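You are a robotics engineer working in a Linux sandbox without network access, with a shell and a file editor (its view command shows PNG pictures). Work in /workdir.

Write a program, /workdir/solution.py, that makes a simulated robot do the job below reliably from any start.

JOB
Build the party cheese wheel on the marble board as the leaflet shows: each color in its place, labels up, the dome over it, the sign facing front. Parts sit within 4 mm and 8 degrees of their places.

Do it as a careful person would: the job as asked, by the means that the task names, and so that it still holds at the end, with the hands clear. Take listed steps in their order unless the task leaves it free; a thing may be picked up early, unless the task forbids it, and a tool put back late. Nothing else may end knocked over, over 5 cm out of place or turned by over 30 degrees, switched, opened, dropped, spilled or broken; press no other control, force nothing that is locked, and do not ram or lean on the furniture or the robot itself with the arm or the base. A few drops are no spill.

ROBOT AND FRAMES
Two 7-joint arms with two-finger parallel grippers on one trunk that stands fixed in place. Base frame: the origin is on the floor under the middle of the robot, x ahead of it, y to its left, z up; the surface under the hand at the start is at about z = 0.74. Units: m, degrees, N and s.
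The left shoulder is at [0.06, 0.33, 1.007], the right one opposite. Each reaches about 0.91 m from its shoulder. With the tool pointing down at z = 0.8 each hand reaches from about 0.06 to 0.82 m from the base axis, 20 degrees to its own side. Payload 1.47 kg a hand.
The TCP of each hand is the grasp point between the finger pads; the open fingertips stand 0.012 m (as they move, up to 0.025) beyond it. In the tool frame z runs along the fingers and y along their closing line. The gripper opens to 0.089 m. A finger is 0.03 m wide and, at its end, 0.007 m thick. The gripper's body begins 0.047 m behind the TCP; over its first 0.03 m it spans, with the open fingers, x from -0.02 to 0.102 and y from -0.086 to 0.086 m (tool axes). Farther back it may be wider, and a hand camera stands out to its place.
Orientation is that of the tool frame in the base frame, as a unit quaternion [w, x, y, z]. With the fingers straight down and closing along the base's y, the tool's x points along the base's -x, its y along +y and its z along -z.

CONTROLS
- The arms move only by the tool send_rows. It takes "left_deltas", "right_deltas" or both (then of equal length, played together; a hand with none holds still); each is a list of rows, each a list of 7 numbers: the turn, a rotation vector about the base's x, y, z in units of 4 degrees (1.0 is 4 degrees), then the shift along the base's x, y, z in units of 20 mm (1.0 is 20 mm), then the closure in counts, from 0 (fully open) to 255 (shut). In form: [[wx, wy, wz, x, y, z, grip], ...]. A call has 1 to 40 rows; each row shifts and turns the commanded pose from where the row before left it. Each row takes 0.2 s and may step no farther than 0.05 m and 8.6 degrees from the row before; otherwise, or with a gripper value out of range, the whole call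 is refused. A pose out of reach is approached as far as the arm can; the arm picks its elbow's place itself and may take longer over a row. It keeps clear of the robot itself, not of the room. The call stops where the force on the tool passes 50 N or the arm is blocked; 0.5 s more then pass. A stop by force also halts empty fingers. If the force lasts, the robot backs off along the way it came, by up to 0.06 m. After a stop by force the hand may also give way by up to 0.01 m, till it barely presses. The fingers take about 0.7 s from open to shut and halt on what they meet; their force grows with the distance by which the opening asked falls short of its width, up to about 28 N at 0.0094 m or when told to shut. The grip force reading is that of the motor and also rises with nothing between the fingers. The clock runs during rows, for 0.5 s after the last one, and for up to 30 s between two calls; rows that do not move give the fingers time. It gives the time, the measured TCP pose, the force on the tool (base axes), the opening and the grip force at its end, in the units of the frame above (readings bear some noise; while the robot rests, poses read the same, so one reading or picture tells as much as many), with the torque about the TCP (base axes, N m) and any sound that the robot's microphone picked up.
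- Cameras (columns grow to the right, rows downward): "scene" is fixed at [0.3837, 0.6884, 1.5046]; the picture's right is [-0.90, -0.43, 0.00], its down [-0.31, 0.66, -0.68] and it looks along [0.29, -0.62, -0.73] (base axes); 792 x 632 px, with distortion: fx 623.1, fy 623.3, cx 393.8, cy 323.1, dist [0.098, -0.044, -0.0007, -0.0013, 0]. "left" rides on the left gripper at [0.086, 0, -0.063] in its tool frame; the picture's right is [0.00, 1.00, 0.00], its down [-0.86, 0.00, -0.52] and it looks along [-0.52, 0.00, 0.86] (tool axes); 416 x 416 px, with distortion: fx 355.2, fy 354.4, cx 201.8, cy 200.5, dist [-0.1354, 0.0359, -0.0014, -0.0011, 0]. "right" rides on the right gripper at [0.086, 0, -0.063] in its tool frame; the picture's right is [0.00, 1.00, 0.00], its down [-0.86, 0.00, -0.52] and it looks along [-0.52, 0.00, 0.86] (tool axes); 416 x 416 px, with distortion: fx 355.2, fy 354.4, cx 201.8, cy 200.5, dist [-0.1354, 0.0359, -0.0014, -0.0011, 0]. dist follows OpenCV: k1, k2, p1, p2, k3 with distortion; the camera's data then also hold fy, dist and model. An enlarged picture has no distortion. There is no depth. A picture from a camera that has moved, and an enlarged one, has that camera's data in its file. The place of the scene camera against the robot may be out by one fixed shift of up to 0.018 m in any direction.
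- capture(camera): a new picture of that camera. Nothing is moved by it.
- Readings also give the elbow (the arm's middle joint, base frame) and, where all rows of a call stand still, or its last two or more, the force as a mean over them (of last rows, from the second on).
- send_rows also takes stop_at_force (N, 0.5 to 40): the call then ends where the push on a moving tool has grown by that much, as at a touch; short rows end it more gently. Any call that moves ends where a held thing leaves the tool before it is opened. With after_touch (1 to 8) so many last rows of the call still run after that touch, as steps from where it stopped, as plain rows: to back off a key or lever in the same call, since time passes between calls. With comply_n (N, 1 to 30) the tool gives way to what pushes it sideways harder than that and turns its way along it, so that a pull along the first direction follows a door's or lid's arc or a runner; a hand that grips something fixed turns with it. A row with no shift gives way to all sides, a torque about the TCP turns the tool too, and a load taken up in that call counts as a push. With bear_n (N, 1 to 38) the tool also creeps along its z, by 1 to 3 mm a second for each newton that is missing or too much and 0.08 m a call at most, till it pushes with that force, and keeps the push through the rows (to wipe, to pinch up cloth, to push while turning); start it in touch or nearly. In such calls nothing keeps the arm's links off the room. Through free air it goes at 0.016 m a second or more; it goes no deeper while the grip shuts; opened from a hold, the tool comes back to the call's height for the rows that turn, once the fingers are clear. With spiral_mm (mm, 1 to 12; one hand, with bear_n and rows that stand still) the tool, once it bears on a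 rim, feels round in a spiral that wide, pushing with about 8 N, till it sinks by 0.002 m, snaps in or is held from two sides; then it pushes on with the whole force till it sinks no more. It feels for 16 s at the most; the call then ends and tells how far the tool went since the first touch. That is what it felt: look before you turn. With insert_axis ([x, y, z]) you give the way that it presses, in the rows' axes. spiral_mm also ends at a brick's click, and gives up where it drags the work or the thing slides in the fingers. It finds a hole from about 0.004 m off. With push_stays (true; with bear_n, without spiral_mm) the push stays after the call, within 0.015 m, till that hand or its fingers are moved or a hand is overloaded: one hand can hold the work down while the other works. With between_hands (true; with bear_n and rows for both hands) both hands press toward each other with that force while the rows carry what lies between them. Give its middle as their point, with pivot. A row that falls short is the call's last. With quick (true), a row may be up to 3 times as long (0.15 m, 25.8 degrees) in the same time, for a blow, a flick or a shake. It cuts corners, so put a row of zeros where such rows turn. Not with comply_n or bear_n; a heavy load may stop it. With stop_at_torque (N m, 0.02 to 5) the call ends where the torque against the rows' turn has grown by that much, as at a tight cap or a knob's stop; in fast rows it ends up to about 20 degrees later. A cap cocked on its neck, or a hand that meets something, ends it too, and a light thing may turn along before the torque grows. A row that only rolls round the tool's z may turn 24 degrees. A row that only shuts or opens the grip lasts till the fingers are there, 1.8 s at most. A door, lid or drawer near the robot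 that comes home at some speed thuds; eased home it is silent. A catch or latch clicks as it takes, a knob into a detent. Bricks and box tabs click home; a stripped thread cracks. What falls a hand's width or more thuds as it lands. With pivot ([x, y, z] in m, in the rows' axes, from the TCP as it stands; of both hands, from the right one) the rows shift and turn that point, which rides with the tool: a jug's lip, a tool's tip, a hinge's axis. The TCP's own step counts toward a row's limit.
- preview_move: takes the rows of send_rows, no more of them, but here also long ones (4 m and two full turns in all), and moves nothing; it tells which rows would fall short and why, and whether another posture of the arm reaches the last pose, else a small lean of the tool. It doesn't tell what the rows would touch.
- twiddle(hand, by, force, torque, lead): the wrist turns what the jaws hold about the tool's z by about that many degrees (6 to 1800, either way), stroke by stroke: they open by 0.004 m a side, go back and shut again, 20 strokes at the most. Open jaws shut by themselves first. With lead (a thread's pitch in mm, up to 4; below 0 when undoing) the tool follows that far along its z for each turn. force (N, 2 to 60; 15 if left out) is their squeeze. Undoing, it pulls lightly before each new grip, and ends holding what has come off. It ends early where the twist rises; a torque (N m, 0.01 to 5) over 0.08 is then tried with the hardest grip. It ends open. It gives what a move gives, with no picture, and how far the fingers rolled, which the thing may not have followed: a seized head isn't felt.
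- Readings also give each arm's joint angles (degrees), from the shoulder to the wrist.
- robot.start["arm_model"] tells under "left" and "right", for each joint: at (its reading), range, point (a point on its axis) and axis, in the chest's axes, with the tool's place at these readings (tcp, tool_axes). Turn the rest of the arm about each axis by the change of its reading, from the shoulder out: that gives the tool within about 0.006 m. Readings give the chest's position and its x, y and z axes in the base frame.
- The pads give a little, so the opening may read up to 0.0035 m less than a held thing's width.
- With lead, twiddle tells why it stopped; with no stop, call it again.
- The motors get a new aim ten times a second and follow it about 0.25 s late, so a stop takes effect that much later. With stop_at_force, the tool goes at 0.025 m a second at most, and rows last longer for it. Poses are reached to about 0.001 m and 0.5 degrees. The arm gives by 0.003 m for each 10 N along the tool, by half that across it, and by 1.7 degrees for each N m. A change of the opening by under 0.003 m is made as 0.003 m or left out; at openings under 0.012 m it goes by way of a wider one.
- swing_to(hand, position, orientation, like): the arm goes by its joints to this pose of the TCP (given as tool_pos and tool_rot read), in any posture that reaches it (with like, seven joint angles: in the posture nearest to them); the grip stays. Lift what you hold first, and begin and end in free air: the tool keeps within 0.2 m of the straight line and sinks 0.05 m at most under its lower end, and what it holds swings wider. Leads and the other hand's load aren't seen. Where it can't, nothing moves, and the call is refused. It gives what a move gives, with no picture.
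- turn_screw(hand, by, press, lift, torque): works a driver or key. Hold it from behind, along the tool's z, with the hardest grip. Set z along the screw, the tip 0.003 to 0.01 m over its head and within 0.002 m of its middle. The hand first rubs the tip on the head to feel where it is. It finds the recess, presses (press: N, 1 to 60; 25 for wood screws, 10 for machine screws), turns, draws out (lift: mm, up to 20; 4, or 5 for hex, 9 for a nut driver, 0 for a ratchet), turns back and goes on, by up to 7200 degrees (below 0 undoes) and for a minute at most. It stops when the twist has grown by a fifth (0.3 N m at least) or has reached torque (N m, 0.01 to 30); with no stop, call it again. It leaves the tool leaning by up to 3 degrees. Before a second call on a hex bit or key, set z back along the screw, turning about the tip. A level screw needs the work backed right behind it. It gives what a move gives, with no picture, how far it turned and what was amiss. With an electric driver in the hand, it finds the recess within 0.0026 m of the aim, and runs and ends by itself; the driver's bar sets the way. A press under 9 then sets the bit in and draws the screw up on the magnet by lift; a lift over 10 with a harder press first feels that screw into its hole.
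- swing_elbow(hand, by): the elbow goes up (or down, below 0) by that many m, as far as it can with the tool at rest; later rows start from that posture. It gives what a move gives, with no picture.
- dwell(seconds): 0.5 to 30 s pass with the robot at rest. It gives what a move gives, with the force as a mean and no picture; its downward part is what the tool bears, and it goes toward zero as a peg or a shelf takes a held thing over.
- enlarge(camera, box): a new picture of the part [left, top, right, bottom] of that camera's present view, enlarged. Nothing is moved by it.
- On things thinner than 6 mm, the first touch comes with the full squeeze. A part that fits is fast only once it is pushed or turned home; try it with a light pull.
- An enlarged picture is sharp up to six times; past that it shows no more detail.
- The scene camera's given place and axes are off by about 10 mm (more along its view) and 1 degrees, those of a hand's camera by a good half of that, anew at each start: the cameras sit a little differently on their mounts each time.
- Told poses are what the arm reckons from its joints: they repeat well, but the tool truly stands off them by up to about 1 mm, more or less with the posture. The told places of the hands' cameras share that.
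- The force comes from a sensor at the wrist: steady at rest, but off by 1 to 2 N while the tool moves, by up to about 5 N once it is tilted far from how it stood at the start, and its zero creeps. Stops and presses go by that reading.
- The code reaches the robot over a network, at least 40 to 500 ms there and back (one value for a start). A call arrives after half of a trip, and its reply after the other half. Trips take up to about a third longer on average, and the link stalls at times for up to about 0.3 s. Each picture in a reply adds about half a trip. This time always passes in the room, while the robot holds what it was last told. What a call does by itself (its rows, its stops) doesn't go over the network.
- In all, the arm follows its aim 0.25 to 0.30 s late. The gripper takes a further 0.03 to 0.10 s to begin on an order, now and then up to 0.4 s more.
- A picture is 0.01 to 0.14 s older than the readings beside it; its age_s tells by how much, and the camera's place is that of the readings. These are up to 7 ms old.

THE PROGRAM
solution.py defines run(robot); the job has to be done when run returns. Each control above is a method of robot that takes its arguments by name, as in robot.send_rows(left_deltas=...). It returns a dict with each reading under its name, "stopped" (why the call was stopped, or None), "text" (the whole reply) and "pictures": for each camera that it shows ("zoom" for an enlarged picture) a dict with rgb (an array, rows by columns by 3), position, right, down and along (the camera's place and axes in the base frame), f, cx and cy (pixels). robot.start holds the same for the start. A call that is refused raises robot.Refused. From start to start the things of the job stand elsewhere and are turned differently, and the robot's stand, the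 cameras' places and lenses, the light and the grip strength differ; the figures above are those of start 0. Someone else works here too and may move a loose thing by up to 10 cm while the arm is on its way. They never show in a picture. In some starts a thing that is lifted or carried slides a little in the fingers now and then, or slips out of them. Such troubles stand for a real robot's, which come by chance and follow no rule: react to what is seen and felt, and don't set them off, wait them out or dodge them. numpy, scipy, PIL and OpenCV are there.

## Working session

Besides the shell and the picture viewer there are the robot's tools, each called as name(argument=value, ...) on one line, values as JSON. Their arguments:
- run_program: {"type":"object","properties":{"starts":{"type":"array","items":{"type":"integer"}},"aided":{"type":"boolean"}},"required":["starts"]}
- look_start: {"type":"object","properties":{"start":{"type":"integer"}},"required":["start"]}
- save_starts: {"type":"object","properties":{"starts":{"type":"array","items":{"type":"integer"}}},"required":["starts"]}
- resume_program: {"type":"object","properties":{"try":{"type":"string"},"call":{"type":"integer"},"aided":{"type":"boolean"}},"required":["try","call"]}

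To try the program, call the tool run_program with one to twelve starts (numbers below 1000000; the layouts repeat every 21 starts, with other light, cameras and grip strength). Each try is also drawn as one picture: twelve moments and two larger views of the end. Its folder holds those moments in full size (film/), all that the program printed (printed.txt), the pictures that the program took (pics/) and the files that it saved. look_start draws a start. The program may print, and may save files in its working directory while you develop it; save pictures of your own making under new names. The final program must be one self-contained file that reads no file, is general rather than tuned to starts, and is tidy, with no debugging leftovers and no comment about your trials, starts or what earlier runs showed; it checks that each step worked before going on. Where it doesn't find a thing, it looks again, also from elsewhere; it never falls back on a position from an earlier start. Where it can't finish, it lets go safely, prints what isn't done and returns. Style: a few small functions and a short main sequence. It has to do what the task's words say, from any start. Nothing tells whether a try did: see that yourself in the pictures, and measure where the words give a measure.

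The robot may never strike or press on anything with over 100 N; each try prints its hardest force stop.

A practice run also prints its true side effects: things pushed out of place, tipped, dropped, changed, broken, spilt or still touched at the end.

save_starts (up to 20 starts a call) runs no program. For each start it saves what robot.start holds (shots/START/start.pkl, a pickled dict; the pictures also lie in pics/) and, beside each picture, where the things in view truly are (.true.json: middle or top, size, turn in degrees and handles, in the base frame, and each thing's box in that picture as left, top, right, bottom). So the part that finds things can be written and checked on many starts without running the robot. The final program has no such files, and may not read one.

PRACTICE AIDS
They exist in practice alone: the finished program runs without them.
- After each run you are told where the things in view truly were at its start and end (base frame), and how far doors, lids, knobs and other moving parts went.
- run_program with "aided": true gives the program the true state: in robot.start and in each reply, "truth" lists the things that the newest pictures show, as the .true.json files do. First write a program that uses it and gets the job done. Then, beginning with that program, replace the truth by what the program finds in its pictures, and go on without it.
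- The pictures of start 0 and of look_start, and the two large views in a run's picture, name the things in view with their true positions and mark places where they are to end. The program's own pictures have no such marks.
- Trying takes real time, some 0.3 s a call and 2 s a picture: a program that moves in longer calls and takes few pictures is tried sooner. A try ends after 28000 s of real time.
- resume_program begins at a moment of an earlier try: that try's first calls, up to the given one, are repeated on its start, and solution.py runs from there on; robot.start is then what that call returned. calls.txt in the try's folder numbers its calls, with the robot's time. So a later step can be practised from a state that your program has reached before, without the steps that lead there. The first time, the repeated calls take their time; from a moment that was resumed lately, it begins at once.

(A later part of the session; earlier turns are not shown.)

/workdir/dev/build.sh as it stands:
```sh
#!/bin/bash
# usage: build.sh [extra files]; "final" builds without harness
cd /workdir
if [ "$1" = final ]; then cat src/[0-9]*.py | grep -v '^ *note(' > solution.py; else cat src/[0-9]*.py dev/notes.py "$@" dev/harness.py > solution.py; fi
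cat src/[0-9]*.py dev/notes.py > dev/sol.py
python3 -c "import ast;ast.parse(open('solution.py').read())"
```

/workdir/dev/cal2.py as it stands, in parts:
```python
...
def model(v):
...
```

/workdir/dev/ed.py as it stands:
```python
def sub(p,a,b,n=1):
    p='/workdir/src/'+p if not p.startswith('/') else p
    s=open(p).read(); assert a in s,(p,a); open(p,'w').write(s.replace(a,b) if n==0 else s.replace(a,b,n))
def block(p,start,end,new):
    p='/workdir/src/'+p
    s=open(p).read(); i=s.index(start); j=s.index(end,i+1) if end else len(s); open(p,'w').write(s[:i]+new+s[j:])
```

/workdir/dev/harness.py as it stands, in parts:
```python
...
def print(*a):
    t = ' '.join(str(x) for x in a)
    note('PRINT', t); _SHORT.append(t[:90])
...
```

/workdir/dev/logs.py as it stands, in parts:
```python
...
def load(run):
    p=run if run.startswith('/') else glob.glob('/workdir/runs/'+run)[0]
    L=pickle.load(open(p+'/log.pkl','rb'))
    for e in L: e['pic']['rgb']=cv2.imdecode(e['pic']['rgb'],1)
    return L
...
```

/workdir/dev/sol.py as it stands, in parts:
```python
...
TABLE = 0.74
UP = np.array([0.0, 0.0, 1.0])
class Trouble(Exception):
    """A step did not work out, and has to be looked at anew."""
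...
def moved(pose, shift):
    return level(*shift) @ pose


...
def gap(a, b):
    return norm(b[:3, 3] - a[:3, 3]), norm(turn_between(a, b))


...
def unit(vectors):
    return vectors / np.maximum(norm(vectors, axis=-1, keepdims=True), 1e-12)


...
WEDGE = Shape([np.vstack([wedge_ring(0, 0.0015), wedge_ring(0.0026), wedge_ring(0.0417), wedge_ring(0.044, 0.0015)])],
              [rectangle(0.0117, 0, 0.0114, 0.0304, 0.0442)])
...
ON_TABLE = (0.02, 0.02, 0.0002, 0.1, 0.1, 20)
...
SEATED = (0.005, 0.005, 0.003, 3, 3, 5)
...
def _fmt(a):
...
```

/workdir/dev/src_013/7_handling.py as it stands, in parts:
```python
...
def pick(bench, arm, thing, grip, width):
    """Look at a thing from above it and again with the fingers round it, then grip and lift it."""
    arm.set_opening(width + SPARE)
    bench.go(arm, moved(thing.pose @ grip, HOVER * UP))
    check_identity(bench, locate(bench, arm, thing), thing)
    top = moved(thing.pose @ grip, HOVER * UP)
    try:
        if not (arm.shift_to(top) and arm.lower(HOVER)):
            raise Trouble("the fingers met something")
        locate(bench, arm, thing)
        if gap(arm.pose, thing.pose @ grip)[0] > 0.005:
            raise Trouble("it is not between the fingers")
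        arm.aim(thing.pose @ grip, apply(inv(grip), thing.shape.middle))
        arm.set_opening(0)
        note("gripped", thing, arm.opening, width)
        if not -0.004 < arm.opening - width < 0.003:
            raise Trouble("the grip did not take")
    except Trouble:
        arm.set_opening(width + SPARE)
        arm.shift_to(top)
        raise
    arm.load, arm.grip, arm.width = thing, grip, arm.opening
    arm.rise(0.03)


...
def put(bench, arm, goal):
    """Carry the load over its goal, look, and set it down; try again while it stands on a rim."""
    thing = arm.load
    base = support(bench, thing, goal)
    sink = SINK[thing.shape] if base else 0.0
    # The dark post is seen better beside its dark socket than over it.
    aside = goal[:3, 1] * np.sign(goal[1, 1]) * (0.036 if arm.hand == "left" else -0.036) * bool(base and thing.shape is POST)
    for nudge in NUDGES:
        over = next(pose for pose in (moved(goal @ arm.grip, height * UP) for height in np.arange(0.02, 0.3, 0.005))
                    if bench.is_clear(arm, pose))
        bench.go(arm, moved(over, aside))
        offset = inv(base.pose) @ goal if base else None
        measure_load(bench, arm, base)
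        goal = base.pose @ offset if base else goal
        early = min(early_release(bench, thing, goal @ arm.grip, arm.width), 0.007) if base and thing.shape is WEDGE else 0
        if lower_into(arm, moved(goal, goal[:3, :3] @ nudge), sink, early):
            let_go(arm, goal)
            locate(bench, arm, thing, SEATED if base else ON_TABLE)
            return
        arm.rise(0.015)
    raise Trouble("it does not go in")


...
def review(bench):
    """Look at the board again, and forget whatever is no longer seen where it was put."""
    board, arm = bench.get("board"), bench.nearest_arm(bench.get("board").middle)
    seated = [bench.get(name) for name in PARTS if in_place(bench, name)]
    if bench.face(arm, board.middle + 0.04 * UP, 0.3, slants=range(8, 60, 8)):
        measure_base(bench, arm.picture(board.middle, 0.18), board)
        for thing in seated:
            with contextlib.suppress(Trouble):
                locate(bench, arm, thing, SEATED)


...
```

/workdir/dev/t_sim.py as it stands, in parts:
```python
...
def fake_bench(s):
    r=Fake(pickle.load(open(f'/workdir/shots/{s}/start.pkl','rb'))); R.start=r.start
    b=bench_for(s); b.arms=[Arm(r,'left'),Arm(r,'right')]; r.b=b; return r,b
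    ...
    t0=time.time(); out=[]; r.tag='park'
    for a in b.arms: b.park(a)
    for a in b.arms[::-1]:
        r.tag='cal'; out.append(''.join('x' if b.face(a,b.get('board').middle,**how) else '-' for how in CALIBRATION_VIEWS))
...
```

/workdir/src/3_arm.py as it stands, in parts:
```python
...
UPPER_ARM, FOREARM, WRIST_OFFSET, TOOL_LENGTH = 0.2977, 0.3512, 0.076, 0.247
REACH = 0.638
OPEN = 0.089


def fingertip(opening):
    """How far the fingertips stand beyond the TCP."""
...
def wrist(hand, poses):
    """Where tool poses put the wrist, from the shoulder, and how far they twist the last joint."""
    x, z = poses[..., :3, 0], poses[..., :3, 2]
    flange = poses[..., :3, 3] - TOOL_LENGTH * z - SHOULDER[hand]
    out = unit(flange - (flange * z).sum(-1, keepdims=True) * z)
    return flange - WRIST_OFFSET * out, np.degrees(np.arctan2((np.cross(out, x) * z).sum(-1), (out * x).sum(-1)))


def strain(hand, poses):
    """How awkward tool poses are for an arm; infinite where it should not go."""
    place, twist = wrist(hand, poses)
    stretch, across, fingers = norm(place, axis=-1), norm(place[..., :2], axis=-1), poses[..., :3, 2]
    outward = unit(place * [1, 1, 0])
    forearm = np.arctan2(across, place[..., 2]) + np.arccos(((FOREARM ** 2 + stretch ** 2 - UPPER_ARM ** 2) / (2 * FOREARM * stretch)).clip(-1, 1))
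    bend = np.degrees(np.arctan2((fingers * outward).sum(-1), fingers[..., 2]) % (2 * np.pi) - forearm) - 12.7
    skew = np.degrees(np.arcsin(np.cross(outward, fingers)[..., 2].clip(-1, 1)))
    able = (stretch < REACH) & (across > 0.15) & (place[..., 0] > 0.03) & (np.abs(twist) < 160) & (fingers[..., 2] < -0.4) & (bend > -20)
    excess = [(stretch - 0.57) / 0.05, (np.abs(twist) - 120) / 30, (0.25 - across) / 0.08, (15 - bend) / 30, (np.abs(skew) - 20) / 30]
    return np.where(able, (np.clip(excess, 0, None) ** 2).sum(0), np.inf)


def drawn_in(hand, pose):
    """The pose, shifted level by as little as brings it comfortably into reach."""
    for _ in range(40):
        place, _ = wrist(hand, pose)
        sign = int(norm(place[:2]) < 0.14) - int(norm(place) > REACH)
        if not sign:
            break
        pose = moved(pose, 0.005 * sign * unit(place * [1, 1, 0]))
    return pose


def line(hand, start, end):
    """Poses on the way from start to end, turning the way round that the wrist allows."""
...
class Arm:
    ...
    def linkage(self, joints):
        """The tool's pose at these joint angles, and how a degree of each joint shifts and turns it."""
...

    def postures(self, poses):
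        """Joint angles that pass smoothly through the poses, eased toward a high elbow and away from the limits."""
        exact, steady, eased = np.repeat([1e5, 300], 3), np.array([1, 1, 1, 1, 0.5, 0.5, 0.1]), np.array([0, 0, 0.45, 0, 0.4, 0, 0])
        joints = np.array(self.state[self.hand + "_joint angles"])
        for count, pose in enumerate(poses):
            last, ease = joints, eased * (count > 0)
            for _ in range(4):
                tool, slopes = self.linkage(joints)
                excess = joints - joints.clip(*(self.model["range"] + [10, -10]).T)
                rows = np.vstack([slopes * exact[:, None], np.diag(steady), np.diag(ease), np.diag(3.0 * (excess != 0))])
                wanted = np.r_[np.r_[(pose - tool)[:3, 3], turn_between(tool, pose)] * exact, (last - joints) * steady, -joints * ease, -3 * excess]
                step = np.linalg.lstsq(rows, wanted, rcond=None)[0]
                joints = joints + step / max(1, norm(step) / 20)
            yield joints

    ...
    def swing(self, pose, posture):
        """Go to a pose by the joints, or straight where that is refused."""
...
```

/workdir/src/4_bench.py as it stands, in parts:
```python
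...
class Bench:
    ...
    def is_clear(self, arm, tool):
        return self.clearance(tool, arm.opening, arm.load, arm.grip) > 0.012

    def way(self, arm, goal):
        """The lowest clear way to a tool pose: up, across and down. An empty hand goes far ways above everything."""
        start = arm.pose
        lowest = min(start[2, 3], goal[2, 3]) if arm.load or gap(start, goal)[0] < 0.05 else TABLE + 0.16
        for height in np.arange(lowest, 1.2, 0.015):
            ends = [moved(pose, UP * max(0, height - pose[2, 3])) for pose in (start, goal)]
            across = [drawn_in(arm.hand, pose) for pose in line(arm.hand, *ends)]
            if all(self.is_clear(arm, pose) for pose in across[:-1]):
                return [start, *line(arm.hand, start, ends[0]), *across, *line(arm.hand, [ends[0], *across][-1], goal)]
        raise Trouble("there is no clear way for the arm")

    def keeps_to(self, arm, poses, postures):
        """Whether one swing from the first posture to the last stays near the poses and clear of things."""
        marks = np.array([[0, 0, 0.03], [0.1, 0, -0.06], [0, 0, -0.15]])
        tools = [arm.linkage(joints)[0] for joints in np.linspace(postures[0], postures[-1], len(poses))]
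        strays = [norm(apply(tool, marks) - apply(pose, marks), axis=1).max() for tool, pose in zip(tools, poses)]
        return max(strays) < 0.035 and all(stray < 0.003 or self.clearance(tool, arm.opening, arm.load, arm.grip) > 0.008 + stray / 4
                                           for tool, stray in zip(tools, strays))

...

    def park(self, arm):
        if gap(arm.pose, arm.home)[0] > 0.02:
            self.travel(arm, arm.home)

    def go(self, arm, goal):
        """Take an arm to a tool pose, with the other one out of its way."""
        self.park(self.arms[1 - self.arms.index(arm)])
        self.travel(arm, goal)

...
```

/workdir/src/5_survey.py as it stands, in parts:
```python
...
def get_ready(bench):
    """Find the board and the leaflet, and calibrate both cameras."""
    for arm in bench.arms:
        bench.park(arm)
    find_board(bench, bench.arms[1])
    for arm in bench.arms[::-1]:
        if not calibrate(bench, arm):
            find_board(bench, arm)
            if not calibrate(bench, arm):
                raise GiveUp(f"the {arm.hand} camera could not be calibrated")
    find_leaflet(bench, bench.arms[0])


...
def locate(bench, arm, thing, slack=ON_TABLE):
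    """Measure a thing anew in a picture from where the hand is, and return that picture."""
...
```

View /workdir/start0/pics/000_scene.png

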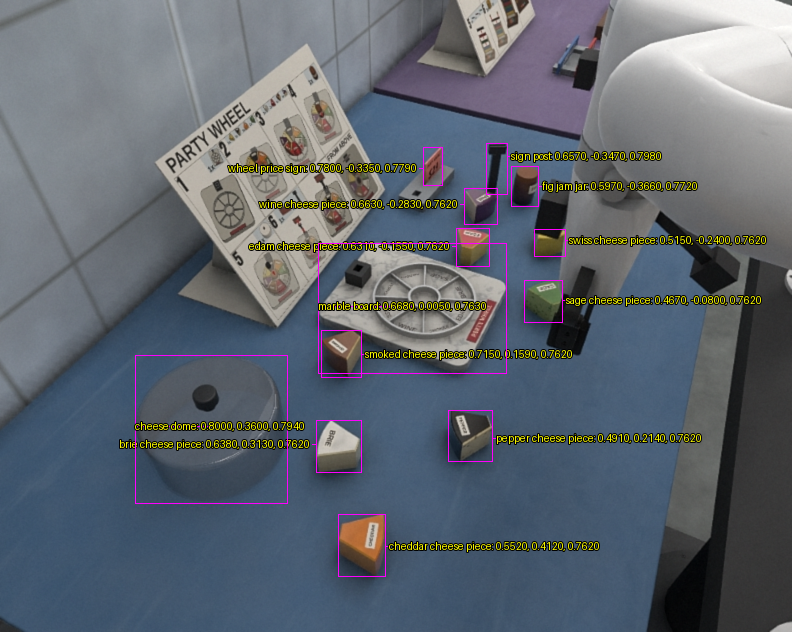

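```bash
cd /workdir && cat dev/logs.py dev/notes.py dev/ed.py dev/t_q.py dev/t_fk.py dev/t_st.py; ls; ls runs 2>/dev/null | tail; grep -n "elbow_up" src/*.py; python3 -c "
import pickle,numpy as np
for s in range(21):
    st=pickle.load(open(f'shots/{s}/start.pkl','rb'))
    print(s,np.round(st['left_joint angles']),np.round(st['left_tool_pos'],2),np.round(st['right_joint angles']),np.round(st['right_tool_pos'],2))
print(st['arm_model'])
"
```

```text
import pickle, glob, numpy as np, cv2
from sol import *
from mont import mont
def load(run):
    p=run if run.startswith('/') else glob.glob('/workdir/runs/'+run)[0]
    L=pickle.load(open(p+'/log.pkl','rb'))
    for e in L: e['pic']['rgb']=cv2.imdecode(e['pic']['rgb'],1)
    return L
def view_of(e,mount=None):
    return View(e['pic'],e['mount'] if mount is None else mount,[(Gripper.at(e['opening']).shape,e['tool'])])
def draw(e,view,items,scale=1):
    im=cv2.resize(e['pic']['rgb'],None,fx=scale,fy=scale,interpolation=cv2.INTER_CUBIC).copy()
    for shape,pose,col in items:
        _,px,_,_,_=view.outline(shape,pose)
        for p in px: cv2.circle(im,(int((p[0]+.5)*scale*8),int((p[1]+.5)*scale*8)),6,col,-1,cv2.LINE_AA,3)
    return im
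def true_pose(t):
    n=t['name']; c=t['centre']
    if 'cheese piece' in n: return WEDGE,level(c[0],c[1],c[2]-0.022,t['yaw']-90)
    if 'jar' in n: return JAR,level(c[0],c[1],c[2]-0.032,t['yaw']-90)
    if 'dome' in n: return DOME,level(c[0],c[1],c[2]-0.0545,t['yaw'])
    if 'post' in n: return POST,level(c[0],c[1],c[2]-0.058,t['yaw']+90)
    if 'sign' in n: return SIGN,level(c[0],c[1],c[2]-0.029,t['yaw']+90)
    if 'board' in n: return BOARD,level(c[0]-0.018,c[1],TABLE,t['yaw']+90)


# ================================================================ DEV NOTES
_NOTES = []
_NAMES = {WEDGE: 'WEDGE', JAR: 'JAR', DOME: 'DOME', POST: 'POST', SIGN: 'SIGN', BLOCK: 'BLOCK', BOARD: 'BOARD'}
def _fmt(a):
    if isinstance(a, Thing): return a.name
    if isinstance(a, Shape): return _NAMES.get(a, '?')
    if isinstance(a, np.ndarray) and a.shape == (4, 4):
        if a[2, 2] < -0.3 and a[2, 3] > 0: return f"<{a[0,3]*1000:.1f} {a[1,3]*1000:.1f} {a[2,3]*1000:.1f} yaw {heading(a):.1f} lean {np.degrees(np.arcsin(np.clip(a[2,0],-1,1))):.0f}/{np.degrees(np.arcsin(np.clip(a[2,1],-1,1))):.0f}>"
        return f"<{a[0,3]*1000:.1f} {a[1,3]*1000:.1f} {a[2,3]*1000:.1f} yaw {heading(a):.1f} tilt {np.degrees(np.arccos(np.clip(a[2,2],-1,1))):.1f}>"
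    if isinstance(a, np.ndarray): return str(a.round(4).tolist())
    if isinstance(a, float): return f"{a:.4g}"
    return str(a)
def note(*args):
    g = globals()
    line = (f"[c{g['_R'].calls} p{len(g['_LOG'])-1}] " if '_R' in g else '') + ' '.join(_fmt(a) for a in args)
    _NOTES.append(line)
    if '_R' not in g and not g.get('QUIET'): print(line)
def sub(p,a,b,n=1):
    p='/workdir/src/'+p if not p.startswith('/') else p
    s=open(p).read(); assert a in s,(p,a); open(p,'w').write(s.replace(a,b) if n==0 else s.replace(a,b,n))
def block(p,start,end,new):
    p='/workdir/src/'+p
    s=open(p).read(); i=s.index(start); j=s.index(end,i+1) if end else len(s); open(p,'w').write(s[:i]+new+s[j:])
import pickle,sys,glob,numpy as np
np.set_printoptions(suppress=True,precision=0,linewidth=170)
S=pickle.load(open(glob.glob('/workdir/runs/'+sys.argv[1])[0]+'/states.pkl','rb')); sel=eval(sys.argv[2])
for c,name,k,r in S:
    if c in sel and name=='swing_to':
        h=k['hand']; print(c,h[0],np.array(r[h+'_joint angles']),'like',np.array(k['like']),np.array(k['position'])*1000)
from logs import *
import sys
st=pickle.load(open('/workdir/shots/0/start.pkl','rb')); AM=st['arm_model']
def fk(h,q):
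    m=AM[h]; T=np.eye(4)
    for p,ax,at,a in zip(np.array(m['point']),np.array(m['axis']),m['at'],q):
        T=T@level(*p)@frame(turn=ax*(a-at))@level(*-p)
    E=np.eye(4); E[:3,3]=m['tcp']; E[:3,:3]=np.array(m['tool_axes']).T
    return level(0,0,1.007)@T@E
if __name__=='__main__':
    S=pickle.load(open(glob.glob('/workdir/runs/'+sys.argv[1])[0]+'/states.pkl','rb')); out=[]
    for (c0,_,_,a),(c,name,k,b) in zip(S,S[1:]):
        if name=='swing_to':
            h=k['hand']; q0,q1=(np.array(s[h+'_joint angles']) for s in(a,b))
            A,B,M=fk(h,q0),fk(h,q1),fk(h,(q0+q1)/2); dev=M[:3,3]-(A+B)[:3,3]/2; d=B[:3,3]-A[:3,3]
            lat=dev-(unit(d)*(dev@unit(d)) if norm(d)>.05 else 0)
            zt=np.degrees(np.arccos(np.clip(A[:3,2]@B[:3,2],-1,1)))
            out.append((norm(lat)*1000,c,norm(d)*1000,gap(A,B)[1],zt,lat[2]*1000,np.abs(q1-q0)[:6].max(),min(A[2,3],B[2,3]),b['time_s']-a['time_s']))
    out=np.array(out); np.set_printoptions(suppress=True,precision=1,linewidth=150)
    print(len(out),np.percentile(out[:,0],[25,50,75,90,99]),out[:,-1].sum())
    o=out[out[:,7]<.95]; print(o[np.argsort(-o[:,0])][:25]); print(out[out[:,1]==420])
import pickle,sys,glob,numpy as np
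from scipy.spatial.transform import Rotation as R
S=pickle.load(open(glob.glob('/workdir/runs/'+sys.argv[1])[0]+'/states.pkl','rb')); a,b=int(sys.argv[2]),int(sys.argv[3])
prev=None
for c,name,k,r in S:
    if a<=c<=b:
        h=k.get('hand') or ('left' if 'left_deltas' in k else 'right')
        p=np.array(r[h+'_tool_pos'])*1000; d=(p-np.array(prev[h+'_tool_pos'])*1000)
        q=lambda s:R.from_quat(np.roll(s[h+'_tool_rot'],-1)); dr=(q(r)*q(prev).inv()).as_rotvec(degrees=True)
        if name=='send_rows': rows=np.array(k[h+'_deltas']); ask=f"n{len(rows)} ask {(rows[:,3:6].sum(0)*20).round(1)} {(rows[:,:3].sum(0)*4).round(1)}"
        else: ask=f"{name} err {(p-np.array(k['position'])*1000).round(1)}" if 'position' in k else name
        print(c,h[0],ask,'got',d.round(1),dr.round(1),'w',r[h+'_width'],'F',r[h+'_contact_force'],'t',r['time_s'],(r['stopped'] or '')[:30])
    prev=r
dev
pics
runs
shots
solution.py
src
start0
006_start3
007_start3
008_start3
009_start0
009_start7
010_start0
011_start0
012_start0
013_start0
013_start3
0 [  83.  -40.  -47.  124.  -29.   87. -135.] [0.4  0.23 1.06] [  30.   -5.   -0.  112.   -0.   73. -150.] [ 0.45 -0.1   1.03]
1 [  84.  -35.  -50.  123.  -26.   82. -136.] [0.42 0.2  1.04] [  31.   -4.    0.  113.    0.   71. -149.] [ 0.45 -0.1   1.02]
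2 [  61.  -24.  -22.  119.   -9.   83. -139.] [0.37 0.13 1.08] [  75.  -41.  -43.  125.  -27.   88. -139.] [ 0.39 -0.25  1.06]
3 [  53.  -25.  -27.  117.  -11.   85. -151.] [0.41 0.22 1.09] [  83.  -29.  -49.  120.  -22.   80. -139.] [ 0.42 -0.19  1.05]
4 [  61.  -24.  -23.  120.   -9.   83. -138.] [0.37 0.13 1.08] [  82.  -28.  -49.  123.  -21.   77. -139.] [ 0.43 -0.18  1.03]
5 [  26.    6.   12.   95.   -1.   79. -141.] [0.46 0.02 1.06] [-79. -23.  51. 121.  19.  75. 146.] [ 0.45 -0.46  1.03]
6 [  40.  -11.  -13.  121.   -3.   70. -152.] [0.44 0.15 1.01] [  82.  -26.  -50.  123.  -20.   76. -140.] [ 0.43 -0.18  1.03]
7 [  83.  -40.  -46.  120.  -28.   90. -135.] [0.4  0.23 1.07] [  26.   -3.    6.  113.    0.   70. -149.] [ 0.45 -0.09  1.01]
8 [ 105.  -43.  -81.  100.  -42.   89. -151.] [0.55 0.35 1.03] [  37.   -7.   -7.  117.   -1.   70. -150.] [ 0.45 -0.12  1.01]
9 [  77.  -24.  -62.  119.  -22.   74. -157.] [0.48 0.29 1.01] [  47.   -8.  -18.  121.   -3.   67. -150.] [ 0.44 -0.13  1.  ]
10 [  82.  -42.  -47.  123.  -29.   89. -135.] [0.4  0.23 1.06] [  22.   -2.    4.  110.    0.   71. -154.] [ 0.48 -0.12  1.02]
11 [  61.  -23.  -22.  119.   -9.   82. -138.] [0.37 0.13 1.08] [  77.  -36.  -44.  122.  -24.   86. -139.] [ 0.4  -0.22  1.07]
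12 [  41.   -7.  -12.  114.   -1.   73. -150.] [0.45 0.12 1.03] [-66. -31.  49. 117.  23.  85. 157.] [ 0.45 -0.34  1.07]
13 [  43.  -16.   -6.  114.   -2.   82. -142.] [0.38 0.1  1.08] [  74.  -42.  -42.  126.  -27.   88. -139.] [ 0.39 -0.25  1.06]
14 [  61.  -26.  -23.  120.  -10.   84. -138.] [0.37 0.14 1.09] [-14.   8. -30.  98.   4.  75. 136.] [ 0.45 -0.67  1.03]
15 [  84.  -33.  -62.  122.  -30.   77. -145.] [0.46 0.27 1.01] [  56.  -11.  -26.  113.   -5.   77. -149.] [ 0.44 -0.14  1.05]
16 [  62.  -29.  -24.  122.  -11.   85. -138.] [0.36 0.16 1.09] [  78.  -36.  -47.  126.  -26.   81. -138.] [ 0.41 -0.22  1.03]
17 [  39.  -16.  -14.  115.   -4.   81. -154.] [0.43 0.18 1.08] [  35.   -6.   -5.  111.   -1.   75. -150.] [ 0.45 -0.11  1.04]
18 [  37.  -25.  -16.  127.   -7.   77. -157.] [0.4  0.23 1.05] [  83.  -27.  -49.  118.  -21.   81. -139.] [ 0.43 -0.18  1.06]
19 [  39.  -17.  -15.  127.   -4.   69. -154.] [0.42 0.18 1.01] [  81.  -31.  -48.  121.  -23.   82. -139.] [ 0.42 -0.2   1.05]
20 [  40.   -9.  -12.  122.   -2.   67. -151.] [0.44 0.13 0.99] [  71.  -24.  -58.  120.  -21.   74. -158.] [ 0.48 -0.3   1.02]
{'left': {'at': [40.11, -8.67, -12.29, 121.84, -1.98, 66.67, -151.26], 'range': [[-175.0, 175.0], [-116.0, 118.0], [-175.0, 175.0], [-3.0, 181.0], [-175.0, 175.0], [-95.0, 178.0], [-175.0, 175.0]], 'point': [[0.06, 0.33, 0.0], [0.06, 0.33, 0.0], [0.0262, 0.3585, 0.2897], [0.0722, 0.3343, 0.2974], [0.3761, 0.1707, 0.2328], [0.3761, 0.1707, 0.2328], [0.4427, 0.1341, 0.1357]], 'axis': [[0.0, 0.0, -1.0], [0.6442, 0.7648, 0.0], [0.1153, -0.0971, -0.9886], [0.4686, 0.8828, -0.0321], [-0.8049, 0.4416, 0.3963], [0.4809, 0.8768, -0.0004], [0.0004, 0.0002, 1.0]], 'slides': [False, False, False, False, False, False, False], 'tcp': [0.4426, 0.1341, -0.0141], 'tool_axes':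 [[-1.0, 0.0, 0.0004], [0.0, 1.0, -0.0002], [-0.0004, -0.0002, -1.0]]}, 'right': {'at': [71.37, -24.21, -58.2, 120.03, -21.3, 74.38, -158.55], 'range': [[-175.0, 175.0], [-116.0, 118.0], [-175.0, 175.0], [-3.0, 181.0], [-175.0, 175.0], [-95.0, 178.0], [-175.0, 175.0]], 'point': [[0.06, -0.33, 0.0], [0.06, -0.33, 0.0], [0.0216, -0.4438, 0.2672], [0.072, -0.4342, 0.2786], [0.4072, -0.332, 0.2559], [0.4072, -0.332, 0.2559], [0.4779, -0.3042, 0.1589]], 'axis': [[0.0, 0.0, 1.0], [-0.9476, 0.3194, 0.0], [-0.131, -0.3885, 0.9121], [-0.2516, 0.9029, 0.3485], [0.8958, 0.3536, -0.2694], [-0.3676, 0.93, -0.0015], [0.0004, -0.0014, -1.0]], 'slides': [False, False, False, False, False, False, False], 'tcp': [0.4779, -0.3044, 0.0091], 'tool_axes': [[-1.0, -0.002, -0.0004], [-0.002, 1.0, -0.0014], [0.0004, -0.0014, -1.0]]}}
```

```bash
cd /workdir/dev && cat > t_tmp.py <<'E'
from t_sim import *
np.set_printoptions(suppress=True,precision=0,linewidth=170)
r,b=fake_bench(8); a=b.arms[0]
P=b.way(a,a.home)
for p,q in zip(P,a.postures(P)): print(sol._fmt(p),q,wrist('left',p)[1].round(),gap(a.linkage(q)[0],p))
E
python3 t_tmp.py; time python3 t_sim.py "[2,9]"
```

```text
<553.7 345.8 1033.4 yaw 0.1 lean -0/-0> [ 105.  -43.  -81.  100.  -42.   89. -151.] -178.0 (np.float64(3.2364100402052448e-09), np.float64(1.6332393760009309e-06))
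<548.6 350.3 1034.4 yaw -6.8 lean -0/-0> [ 104.  -44.  -79.  101.  -43.   90. -158.] -171.0 (np.float64(2.991590380775227e-07), np.float64(8.925574070734755e-05))
<543.4 354.7 1035.4 yaw -13.7 lean -0/-0> [ 102.  -44.  -78.  102.  -43.   90. -165.] -163.0 (np.float64(2.9309969751082626e-07), np.float64(8.438345810543128e-05))
<538.3 359.2 1036.5 yaw -20.7 lean -0/-0> [ 104.  -52.  -73.  102.  -50.   96. -168.] -156.0 (np.float64(4.5170228002588545e-07), np.float64(0.00028233206827529193))
<533.1 363.7 1037.5 yaw -27.6 lean -0/-0> [ 107.  -63.  -67.  101.  -58.  104. -170.] -148.0 (np.float64(6.772181875150284e-07), np.float64(0.0004777242381845067))
<528.0 368.1 1038.5 yaw -34.5 lean -0/-0> [ 112.  -74.  -60.  101.  -67.  115. -172.] -141.0 (np.float64(1.009362796093169e-06), np.float64(0.0007185238692806042))
<522.8 372.6 1039.5 yaw -41.5 lean -0/-0> [ 118.  -84.  -52.  101.  -75.  126. -176.] -133.0 (np.float64(1.524179920434284e-06), np.float64(0.001136409870052208))
<517.7 377.1 1040.6 yaw -48.4 lean -0/-0> [ 123.  -91.  -44.  101.  -81.  135. -181.] -126.0 (np.float64(0.00015850608285344501), np.float64(0.03328248426773334))
<512.6 381.6 1041.6 yaw -55.3 lean -0/-0> [ 123.  -93.  -44.  102.  -81.  136. -186.] -118.0 (np.float64(0.008920555289216594), np.float64(1.894399634342551))
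<507.4 386.0 1042.6 yaw -62.2 lean -0/-0> [ 124.  -95.  -42.  102.  -81.  139. -193.] -111.0 (np.float64(0.010350274333159343), np.float64(2.206842659023027))
<502.3 390.5 1043.6 yaw -69.2 lean -0/-0> [ 123.  -95.  -41.  103.  -81.  139. -200.] -103.0 (np.float64(0.008641565587657496), np.float64(1.7604505395452252))
<497.1 395.0 1044.7 yaw -76.1 lean -0/-0> [ 124.  -97.  -39.  103.  -82.  142. -206.] -95.0 (np.float64(0.010706059029753068), np.float64(2.257047715234698))
<492.0 399.4 1045.7 yaw -83.0 lean -0/-0> [ 124.  -97.  -38.  104.  -82.  143. -213.] -88.0 (np.float64(0.007845455578692548), np.float64(1.5729091999738887))
<486.9 403.9 1046.7 yaw -89.9 lean -0/-0> [ 125.  -99.  -36.  105.  -83.  145. -220.] -80.0 (np.float64(0.006555286012797469), np.float64(1.28695345660399))
<481.7 408.4 1047.7 yaw -96.9 lean -0/-0> [ 125.  -99.  -35.  105.  -82.  146. -227.] -73.0 (np.float64(0.008795767309289123), np.float64(1.7478492220480808))
<476.6 412.8 1048.7 yaw -103.8 lean -0/-0> [ 131. -103.  -28.  106.  -87.  153. -233.] -65.0 (np.float64(0.0014598654168810844), np.float64(0.2773285211893223))
<471.4 417.3 1049.8 yaw -110.7 lean -0/-0> [ 130. -105.  -28.  105.  -85.  154. -237.] -57.0 (np.float64(0.01762549153163162), np.float64(4.413056359161061))
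<466.3 421.8 1050.8 yaw -117.7 lean -0/-0> [ 129. -105.  -28.  106.  -84.  155. -243.] -50.0 (np.float64(0.019466875829547512), np.float64(4.828713432976808))
<461.1 426.2 1051.8 yaw -124.6 lean -0/-0> [ 129. -105.  -27.  106.  -84.  156. -250.] -42.0 (np.float64(0.01822225519029148), np.float64(4.351439874656695))
<456.0 430.7 1052.8 yaw -131.5 lean -0/-0> [ 129. -105.  -26.  107.  -84.  156. -258.] -34.0 (np.float64(0.015548107086979814), np.float64(3.530294266984118))
<450.9 435.2 1053.9 yaw -138.4 lean -0/-0> [ 129. -105.  -25.  107.  -84.  157. -266.] -27.0 (np.float64(0.011022980142639461), np.float64(2.2932611181701055))
<445.7 439.7 1054.9 yaw -145.4 lean -0/-0> [ 138. -107.  -15.  108.  -90.  166. -273.] -19.0 (np.float64(0.0003941126442915544), np.float64(0.2034921805500902))
<440.6 444.1 1055.9 yaw -152.3 lean -0/-0> [ 146. -111.   -6.  107.  -92.  174. -276.] -11.0 (np.float64(0.016031800376311713), np.float64(3.759328171696812))
<435.4 448.6 1056.9 yaw -159.2 lean -0/-0> [ 146. -111.   -5.  107.  -92.  176. -282.] -3.0 (np.float64(0.017200018973281436), np.float64(3.6733493623868636))
<430.3 453.1 1058.0 yaw -166.1 lean -0/-0> [ 148. -110.   -2.  108.  -94.  178. -291.] 5.0 (np.float64(0.008642242444693478), np.float64(1.7839433625866359))
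<425.1 457.5 1059.0 yaw -173.1 lean -0/-0> [ 149. -110.   -1.  108.  -92.  179. -296.] 12.0 (np.float64(0.011846199638415053), np.float64(2.462058076155663))
<420.0 462.0 1060.0 yaw 180.0 lean -0/0> [ 136. -108.  -11.  108.  -83.  169. -303.] 20.0 (np.float64(0.006294421472061226), np.float64(1.758984801959681))
2 xxxxx xxxxx True xxx swings 34 91 max q3,q5 [ 58. 161.] min q6 -6.0 cpu 13 []
9 xxxxx xxxxx True brie> xxx swings 34 95 max q3,q5 [ 51. 122.] min q6 -7.0 cpu 16 []
real	0m29.362s
user	0m29.698s
sys	0m0.060s
```

```bash
cd /workdir/dev && python3 - <<'E'
from ed import *
sub('3_arm.py','''        joints = np.array(self.state[self.hand + "_joint angles"])
        for count, pose in enumerate(poses):''','''        joints = np.array(self.state[self.hand + "_joint angles"] if joints is None else joints, float)
        for count, pose in enumerate(poses):''')
sub('3_arm.py','def postures(self, poses):','def postures(self, poses, joints=None):')
sub('3_arm.py','excess = joints - joints.clip(*(self.model["range"] + [10, -10]).T)','excess = joints - joints.clip(*EASY_RANGE)')
sub('3_arm.py','OPEN = 0.089\n','OPEN = 0.089\nEASY_RANGE = np.array([(-165, 165), (-105, 105), (-70, 70), (7, 170), (-55, 55), (-85, 168), (-168, 168)]).T\nHOME_POSTURE = (-15, -5, 0, 115, 0, 75, -15)\n')
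sub('4_bench.py','''    def park(self, arm):''','''    def unfold(self):
        """Swing both arms, high above the table, into the posture that all later ones grow from."""
        for arm in self.arms:
            arm.swing(arm.home, list(arm.postures([arm.home] * 8, HOME_POSTURE))[-1])

    def park(self, arm):''')
sub('5_survey.py','''    for arm in bench.arms:
        bench.park(arm)
    find_board''','''    bench.unfold()
    find_board''')
sub('/workdir/dev/t_sim.py',"    for a in b.arms: b.park(a)\n","    b.unfold()\n")
E
./build.sh; cat > t_tmp.py <<'E'
from t_sim import *
np.set_printoptions(suppress=True,precision=0,linewidth=170)
for s in range(21):
    if s==14: continue
    r,b=fake_bench(s); r.tag=''; out=[]
    for a in b.arms:
        q0=np.array(a.state[a.hand+'_joint angles']); q1=list(a.postures([a.home]*8,HOME_POSTURE))[-1]
        T=np.array([a.linkage(q)[0][:3,3] for q in np.linspace(q0,q1,30)])
        out+= [q1 if s==0 else '',T.min(0)*1000,T.max(0)*1000]
    print(s,*out)
E
python3 t_tmp.py; time python3 t_sim.py "[2,8,9]" & python3 t_sim.py "[11,17,5]"; wait
```

```text
0 [-19. -19.  -1. 120.  -0.  78. -20.] [ 404.  227. 1055.] [ 422.  462. 1091.] [-19. -19.  -1. 120.  -0.  78. -20.] [ 420. -462. 1030.] [ 478. -105. 1060.]
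1  [ 416.  205. 1043.] [ 430.  462. 1081.]  [ 420. -462. 1019.] [ 481.  -96. 1060.]
2  [ 368.  131. 1060.] [ 437.  462. 1083.]  [ 392. -462. 1060.] [ 420. -245. 1090.]
3  [ 409.  215. 1060.] [ 434.  462. 1091.]  [ 420. -462. 1047.] [ 440. -187. 1076.]
4  [ 368.  134. 1060.] [ 436.  462. 1081.]  [ 420. -462. 1028.] [ 443. -183. 1067.]
5  [ 420.   16. 1058.] [ 505.  462. 1065.]  [ 420. -462. 1026.] [ 448. -454. 1066.]
6  [ 420.  146. 1012.] [ 464.  462. 1060.]  [ 420. -462. 1025.] [ 447. -179. 1065.]
7  [ 403.  228. 1060.] [ 422.  462. 1102.]  [ 420. -462. 1011.] [ 484.  -86. 1060.]
8  [ 420.  347. 1033.] [ 554.  462. 1145.]  [ 420. -462. 1013.] [ 475. -115. 1060.]
9  [ 420.  292. 1011.] [ 485.  462. 1066.]  [ 420. -462.  996.] [ 470. -131. 1060.]
10  [ 400.  233. 1060.] [ 421.  462. 1096.]  [ 420. -462. 1019.] [ 494. -122. 1060.]
11  [ 370.  127. 1060.] [ 438.  462. 1079.]  [ 404. -462. 1060.] [ 424. -225. 1089.]
12  [ 420.  116. 1029.] [ 474.  462. 1060.]  [ 420. -462. 1060.] [ 448. -340. 1092.]
13  [ 379.   97. 1060.] [ 448.  462. 1084.]  [ 389. -462. 1058.] [ 420. -251. 1088.]
15  [ 420.  265. 1007.] [ 463.  462. 1076.]  [ 420. -462. 1053.] [ 466. -138. 1060.]
16  [ 358.  159. 1060.] [ 429.  462. 1087.]  [ 406. -462. 1035.] [ 425. -220. 1075.]
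17  [ 420.  177. 1060.] [ 450.  462. 1076.]  [ 420. -462. 1043.] [ 476. -110. 1060.]
18  [ 402.  228. 1047.] [ 430.  462. 1060.]  [ 420. -462. 1055.] [ 444. -179. 1078.]
19  [ 420.  184. 1005.] [ 449.  462. 1060.]  [ 419. -462. 1049.] [ 435. -196. 1078.]
20  [420. 134. 993.] [ 469.  462. 1060.]  [ 420. -462. 1016.] [ 478. -304. 1066.]
2 xxxxx xxxxx True xxx swings 33 157 max q3,q5 [100. 109.] min q6 -124.0 cpu 14 [('wine', np.float64(2.1), np.float64(0.4), 38), ('wine', np.float64(0.0), np.float64(0.0), -5), ('wine', np.float64(0.0), np.float64(0.0), -10), ('jar', np.float64(0.0), np.float64(0.0), -5), ('jar', np.float64(19.3), np.float64(5.8), -36)]
11 xxxxx xxxxx True wine> xxx swings 34 108 max q3,q5 [67. 57.] min q6 -20.0 cpu 21 []
8 xxxxx xxxxx True xxx swings 33 91 max q3,q5 [29. 56.] min q6 7.0 cpu 13 []
17 xxxxx xxxxx True xxx swings 33 98 max q3,q5 [89. 72.] min q6 -24.0 cpu 13 []
9 xxxxx xxxxx True brie> xxx swings 33 97 max q3,q5 [71. 59.] min q6 -17.0 cpu 16 []
5 xxxxx xxxxx True sage> xxx swings 32 89 max q3,q5 [25. 52.] min q6 13.0 cpu 16 []
real	0m43.022s
user	0m42.833s
sys	0m0.052s
```

```bash
cd /workdir/dev && cat > t_tmp.py <<'E'
import t_sim,sys
from t_sim import *
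src=open('t_sim.py').read().split("if __name__=='__main__':")[1]
exec("if 1:"+src)
for l in r.log:
    if l[0] in sys.argv[2]: print(l[0],np.array(l[4]),sol._fmt(b.arms[0].linkage(np.array(l[4]))[0]),sol._fmt(b.arms[1].linkage(np.array(l[4]))[0]))
print([n for n in sol._NOTES if n.startswith('plan')])
E
python3 t_tmp.py "[2]" "smoked wine" | head -70
```

```text
2 xxxxx xxxxx True xxx swings 33 157 max q3,q5 [100. 109.] min q6 -124.0 cpu 13 [('wine', np.float64(2.1), np.float64(0.4), 38), ('wine', np.float64(0.0), np.float64(0.0), -5), ('wine', np.float64(0.0), np.float64(0.0), -10), ('jar', np.float64(0.0), np.float64(0.0), -5), ('jar', np.float64(19.3), np.float64(5.8), -36)]
smoked [ 17.  -3.  -0. 126.   9.  51. -51.] <506.6 172.0 950.0 yaw 118.1 lean 10/-0> <506.6 -172.3 950.0 yaw -118.1 lean 10/-0>
smoked [-10. -19.  -8. 120.  -3.  78. -18.] <420.0 461.7 1060.0 yaw 180.0 lean 0/-0> <420.0 -462.0 1060.0 yaw -180.0 lean 0/0>
smoked [  6.  13.   4. 103.  -8.  58.  49.] <620.2 262.4 963.0 yaw -144.8 lean 9/0> <620.1 -262.8 963.1 yaw 144.8 lean 9/0>
smoked [ 22.  57.  -4.  49. -11.  72.  81.] <748.0 133.6 872.5 yaw -122.0 lean 15/-0> <747.9 -134.0 872.5 yaw 122.0 lean 15/0>
smoked [ 23.  59.  -5.  50. -11.  69.  82.] <750.3 132.7 845.0 yaw -122.0 lean 15/-0> <750.2 -133.1 845.0 yaw 122.0 lean 15/0>
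smoked [ 28.  47.  -6.  67. -12.  64.  84.] <704.0 98.6 866.2 yaw -125.2 lean 15/-0> <703.9 -99.0 866.3 yaw 125.2 lean 15/0>
smoked [ 39.  32.  -4.  91. -15.  56.  91.] <588.1 13.3 869.3 yaw -133.4 lean 15/-0> <588.1 -13.7 869.4 yaw 133.4 lean 15/0>
smoked [ 41.  30.  -4.  94. -16.  56.  92.] <564.9 -3.7 870.0 yaw -135.0 lean 15/-0> <564.9 3.3 870.0 yaw 135.0 lean 15/0>
wine [ 36.   8.  -7. 114. -12.  53.  71.] <531.8 102.7 936.6 yaw -145.3 lean 12/-0> <531.8 -103.1 936.6 yaw 145.3 lean 12/0>
wine [  2. -20.  -9. 126.  -3.  71.   3.] <444.8 382.2 1032.6 yaw -172.3 lean 3/-0> <444.8 -382.5 1032.6 yaw 172.3 lean 3/-0>
wine [ -9. -19. -10. 120.  -3.  78. -17.] <420.0 462.0 1060.0 yaw -180.0 lean 0/-0> <420.0 -462.3 1060.0 yaw 180.0 lean -0/-0>
wine [  1. -33.  -9. 157.  36.  52. -97.] <386.3 276.8 940.0 yaw 111.7 lean 34/-0> <386.3 -277.0 940.0 yaw -111.8 lean 34/0>
wine [   5.   -8.  -10.  154.   56.   56. -137.] <375.0 215.2 851.0 yaw 89.0 lean 45/-0> <375.1 -215.4 851.1 yaw -89.0 lean 45/-0>
wine [  12.  -13.  -11.  155.   62.   49. -128.] <396.0 193.9 871.5 yaw 97.7 lean 45/-0> <396.0 -194.0 871.6 yaw -97.7 lean 45/-0>
wine [  86.  -29.  -68.  157.   58.    8. -107.] <437.8 150.9 872.7 yaw 115.0 lean 45/-0> <437.8 -151.1 872.6 yaw -115.0 lean 45/0>
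wine [128. -42. -88. 148.  57. -32. -87.] <490.1 97.6 873.8 yaw 136.7 lean 45/-0> <490.1 -97.8 873.7 yaw -136.7 lean 45/-0>
wine [ 137.  -67.  -86.  141.   63.  -56. -103.] <500.2 88.5 872.7 yaw 141.1 lean 45/0> <500.2 -88.7 872.6 yaw -141.1 lean 45/-0>
wine [ 157. -100.  -76.  125.   47.  -92. -113.] <532.0 55.0 874.7 yaw 154.0 lean 45/-0> <531.9 -55.1 874.7 yaw -154.0 lean 45/-0>
wine [ 180.  -95.  -78.   94.   41.  -97. -100.] <584.3 1.5 875.9 yaw 175.7 lean 45/0> <584.2 -1.7 875.9 yaw -175.7 lean 45/-0>
wine [185. -94. -78.  85.  39. -98. -99.] <594.7 -9.2 876.2 yaw 180.0 lean 45/0> <594.6 9.0 876.1 yaw -180.0 lean 45/-0>
['plan swiss right 1 4.528 10 0.052 <413.0 -336.0 781.8 yaw -164.0 lean -0/0> <638.2 -6.8 760.0 yaw 45.0 tilt 0.0>', 'plan pepper right 1 4.416 54 0.052 <376.3 79.2 785.3 yaw -80.0 lean 15/0> <654.0 -45.0 760.0 yaw -0.0 tilt 0.0>', 'plan cheddar left 1 5.986 166 0.052 <413.4 -114.2 785.3 yaw 17.0 lean 15/0> <638.2 -83.2 760.0 yaw -45.0 tilt 0.0>', 'plan sage right 1 4.416 58 0.052 <669.1 -231.6 785.3 yaw -117.0 lean 15/0> <600.0 -99.0 760.0 yaw -90.0 tilt 0.0>', 'plan brie right 1 4.416 116 0.052 <483.8 119.5 785.3 yaw 150.0 lean 15/0> <561.8 -83.2 760.0 yaw -135.0 tilt 0.0>', 'plan edam right 1 4.634 80 0.052 <536.8 -290.2 790.0 yaw 150.0 lean 15/0> <546.0 -45.0 760.0 yaw 180.0 tilt 0.0>', 'plan smoked left 1 6.09 118 0.052 <750.3 132.7 790.0 yaw -122.0 lean 15/0> <561.8 -6.8 760.0 yaw 135.0 tilt 0.0>', 'plan wine right 1 8.225 638 0.052 <375.1 -215.4 796.1 yaw -89.0 lean 45/0> <600.0 9.0 760.0 yaw 90.0 tilt 0.0>', 'plan jar right 1 5.397 96 0.044 <776.3 -197.4 813.7 yaw 140.0 lean 30/0> <600.0 -45.0 760.0 yaw 180.0 tilt 0.0>', 'plan dome left 1 4.2 2 0.03 <740.7 369.4 854.4 yaw 151.0 lean 15/0> <600.0 -45.0 760.0 yaw -150.0 tilt 0.0>', 'plan post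 right 1 4.573 2 0.032 <586.0 -366.6 860.3 yaw -164.0 lean 30/0> <722.0 -45.0 764.0 yaw -0.0 tilt 0.0>', 'plan sign right 1 4.36 2 0.07 <688.2 -430.4 801.8 yaw -166.0 lean 30/0> <722.0 -45.0 868.0 yaw -0.0 tilt 0.0>']
```

```bash
cd /workdir/dev && python3 - <<'E'
from ed import *
sub('3_arm.py','EASY_RANGE = np.array([(-165, 165), (-105, 105), (-70, 70), (7, 170), (-55, 55), (-85, 168), (-168, 168)]).T\n','')
sub('3_arm.py','excess = joints - joints.clip(*EASY_RANGE)','excess = joints - joints.clip(*(self.model["range"] + [10, -10]).T)')
block('3_arm.py','def strain(','def drawn_in','''def wrist_bend(hand, poses):
    """With the elbow high: how far the fingers bend down from the forearm, and how far sideways."""
    place, fingers = wrist(hand, poses)[0], poses[..., :3, 2]
    stretch, outward = norm(place, axis=-1), unit(place * [1, 1, 0])
    forearm = np.arccos(place[..., 2] / stretch) + np.arccos(((FOREARM ** 2 + stretch ** 2 - UPPER_ARM ** 2) / (2 * FOREARM * stretch)).clip(-1, 1))
    bend = np.arctan2((fingers * outward).sum(-1), fingers[..., 2]) % (2 * np.pi) - forearm
    return np.degrees(bend) - 12.7, np.degrees(np.arcsin(np.cross(outward, fingers)[..., 2].clip(-1, 1)))


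def strain(hand, poses):
    """How awkward tool poses are for an arm; infinite where it should not go."""
    (place, twist), (bend, skew) = wrist(hand, poses), wrist_bend(hand, poses)
    stretch, across = norm(place, axis=-1), norm(place[..., :2], axis=-1)
    able = (stretch < REACH) & (across > 0.15) & (place[..., 0] > 0.03) & (np.abs(twist) < 160) & (poses[..., 2, 2] < -0.4) & (bend > -20)
    excess = [(stretch - 0.57) / 0.05, (np.abs(twist) - 120) / 30, (0.25 - across) / 0.08, (15 - bend) / 30, (np.abs(skew) - 20) / 30]
    return np.where(able, (np.clip(excess, 0, None) ** 2).sum(0), np.inf)


''')
block('4_bench.py','    def way(','    def keeps_to','''    def way(self, arm, goal):
        """The lowest clear way to a tool pose on which the wrist does not flip: up, across and down."""
        start, far = arm.pose, gap(arm.pose, goal)[0] > 0.05
        lowest = TABLE + 0.16 if far and not arm.load else min(start[2, 3], goal[2, 3])
        for height in np.arange(lowest, 1.2, 0.015):
            ends = [moved(pose, UP * max(0, height - pose[2, 3])) for pose in (start, goal)]
            across = [ends[0], *(drawn_in(arm.hand, pose) for pose in line(arm.hand, *ends))]
            flips = far and height < 1.05 and wrist_bend(arm.hand, np.array(across))[0].min() < 12
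            if not flips and all(self.is_clear(arm, pose) for pose in across[1:-1]):
                return [start, *line(arm.hand, start, ends[0]), *across[1:], *line(arm.hand, across[-1], goal)]
        raise Trouble("there is no clear way for the arm")

''')
E
./build.sh; python3 t_sim.py "[0,1,2,3,4,5,6,7,8,9]" > /tmp/a & python3 t_sim.py "range(10,21)" > /tmp/b; wait; cat /tmp/a /tmp/b
```

```text
0 xxxxx xxxxx True wine> xxx swings 34 96 max q3,q5 [35. 54.] min q6 17.0 cpu 16 []
1 xxxxx xxxxx True xxx swings 34 90 max q3,q5 [35. 59.] min q6 9.0 cpu 12 []
2 xxxxx xxxxx True xxx swings 34 91 max q3,q5 [19. 75.] min q6 14.0 cpu 12 []
3 xxxxx xxxxx True xxx swings 34 98 max q3,q5 [18. 56.] min q6 13.0 cpu 13 []
4 xxxxx xxxxx True xxx swings 34 93 max q3,q5 [15. 61.] min q6 13.0 cpu 12 []
5 xxxxx xxxxx True sage> xxx swings 32 89 max q3,q5 [25. 52.] min q6 13.0 cpu 17 []
6 xxxxx xxxxx True cheddar> xxx swings 34 95 max q3,q5 [35. 60.] min q6 15.0 cpu 13 []
7 xxxxx xxxxx True xxx swings 34 94 max q3,q5 [35. 61.] min q6 -2.0 cpu 15 []
8 xxxxx xxxxx True xxx swings 34 93 max q3,q5 [29. 63.] min q6 8.0 cpu 14 []
9 xxxxx xxxxx True brie> xxx swings 34 96 max q3,q5 [31. 63.] min q6 12.0 cpu 17 []
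10 xxxxx xxxxx True brie> xxx swings 34 99 max q3,q5 [19. 73.] min q6 13.0 cpu 16 []
11 xxxxx xxxxx True wine> xxx swings 34 103 max q3,q5 [24. 68.] min q6 15.0 cpu 19 []
12 xxxxx xxxxx True xxx swings 32 86 max q3,q5 [32. 55.] min q6 15.0 cpu 13 []
13 xxxxx xxxxx True xxx swings 34 90 max q3,q5 [33. 60.] min q6 15.0 cpu 15 []
15 xxxxx xxxxx True xxx swings 34 98 max q3,q5 [28. 63.] min q6 13.0 cpu 13 []
16 xxxxx xxxxx True cheddar> xxx swings 33 97 max q3,q5 [37. 60.] min q6 15.0 cpu 13 []
17 xxxxx xxxxx True xxx swings 34 95 max q3,q5 [27. 73.] min q6 9.0 cpu 13 []
18 xxxxx xxxxx True xxx swings 34 99 max q3,q5 [33. 54.] min q6 12.0 cpu 14 []
19 xxxxx xxxxx True xxx swings 34 93 max q3,q5 [31. 62.] min q6 15.0 cpu 13 []
20 xxxxx xxxxx True wine> xxx swings 34 100 max q3,q5 [29. 66.] min q6 2.0 cpu 19 []
```

```bash
cd /workdir/dev && python3 - <<'E'
from ed import *
sub('7_handling.py','locate(bench, arm, thing, SEATED if base else ON_TABLE)','locate(bench, arm, thing, SEATED if base and thing.shape is WEDGE else ON_TABLE)')
sub('7_handling.py','                locate(bench, arm, thing, SEATED)','                locate(bench, arm, thing)')
E
./build.sh; grep -n "SEATED" ../src/*.py; grep -n "def way" -A12 ../src/4_bench.py | head -20
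```

```text
../src/2_vision.py:8:SEATED = (0.005, 0.005, 0.003, 3, 3, 5)
../src/7_handling.py:144:            locate(bench, arm, thing, SEATED if base and thing.shape is WEDGE else ON_TABLE)
61:    def way(self, arm, goal):
62-        """The lowest clear way to a tool pose on which the wrist does not flip: up, across and down."""
63-        start, far = arm.pose, gap(arm.pose, goal)[0] > 0.05
64-        lowest = TABLE + 0.16 if far and not arm.load else min(start[2, 3], goal[2, 3])
65-        for height in np.arange(lowest, 1.2, 0.015):
66-            ends = [moved(pose, UP * max(0, height - pose[2, 3])) for pose in (start, goal)]
67-            across = [ends[0], *(drawn_in(arm.hand, pose) for pose in line(arm.hand, *ends))]
68-            flips = far and height < 1.05 and wrist_bend(arm.hand, np.array(across))[0].min() < 12
69-            if not flips and all(self.is_clear(arm, pose) for pose in across[1:-1]):
70-                return [start, *line(arm.hand, start, ends[0]), *across[1:], *line(arm.hand, across[-1], goal)]
71-        raise Trouble("there is no clear way for the arm")
72-
73-    def keeps_to(self, arm, poses, postures):
```

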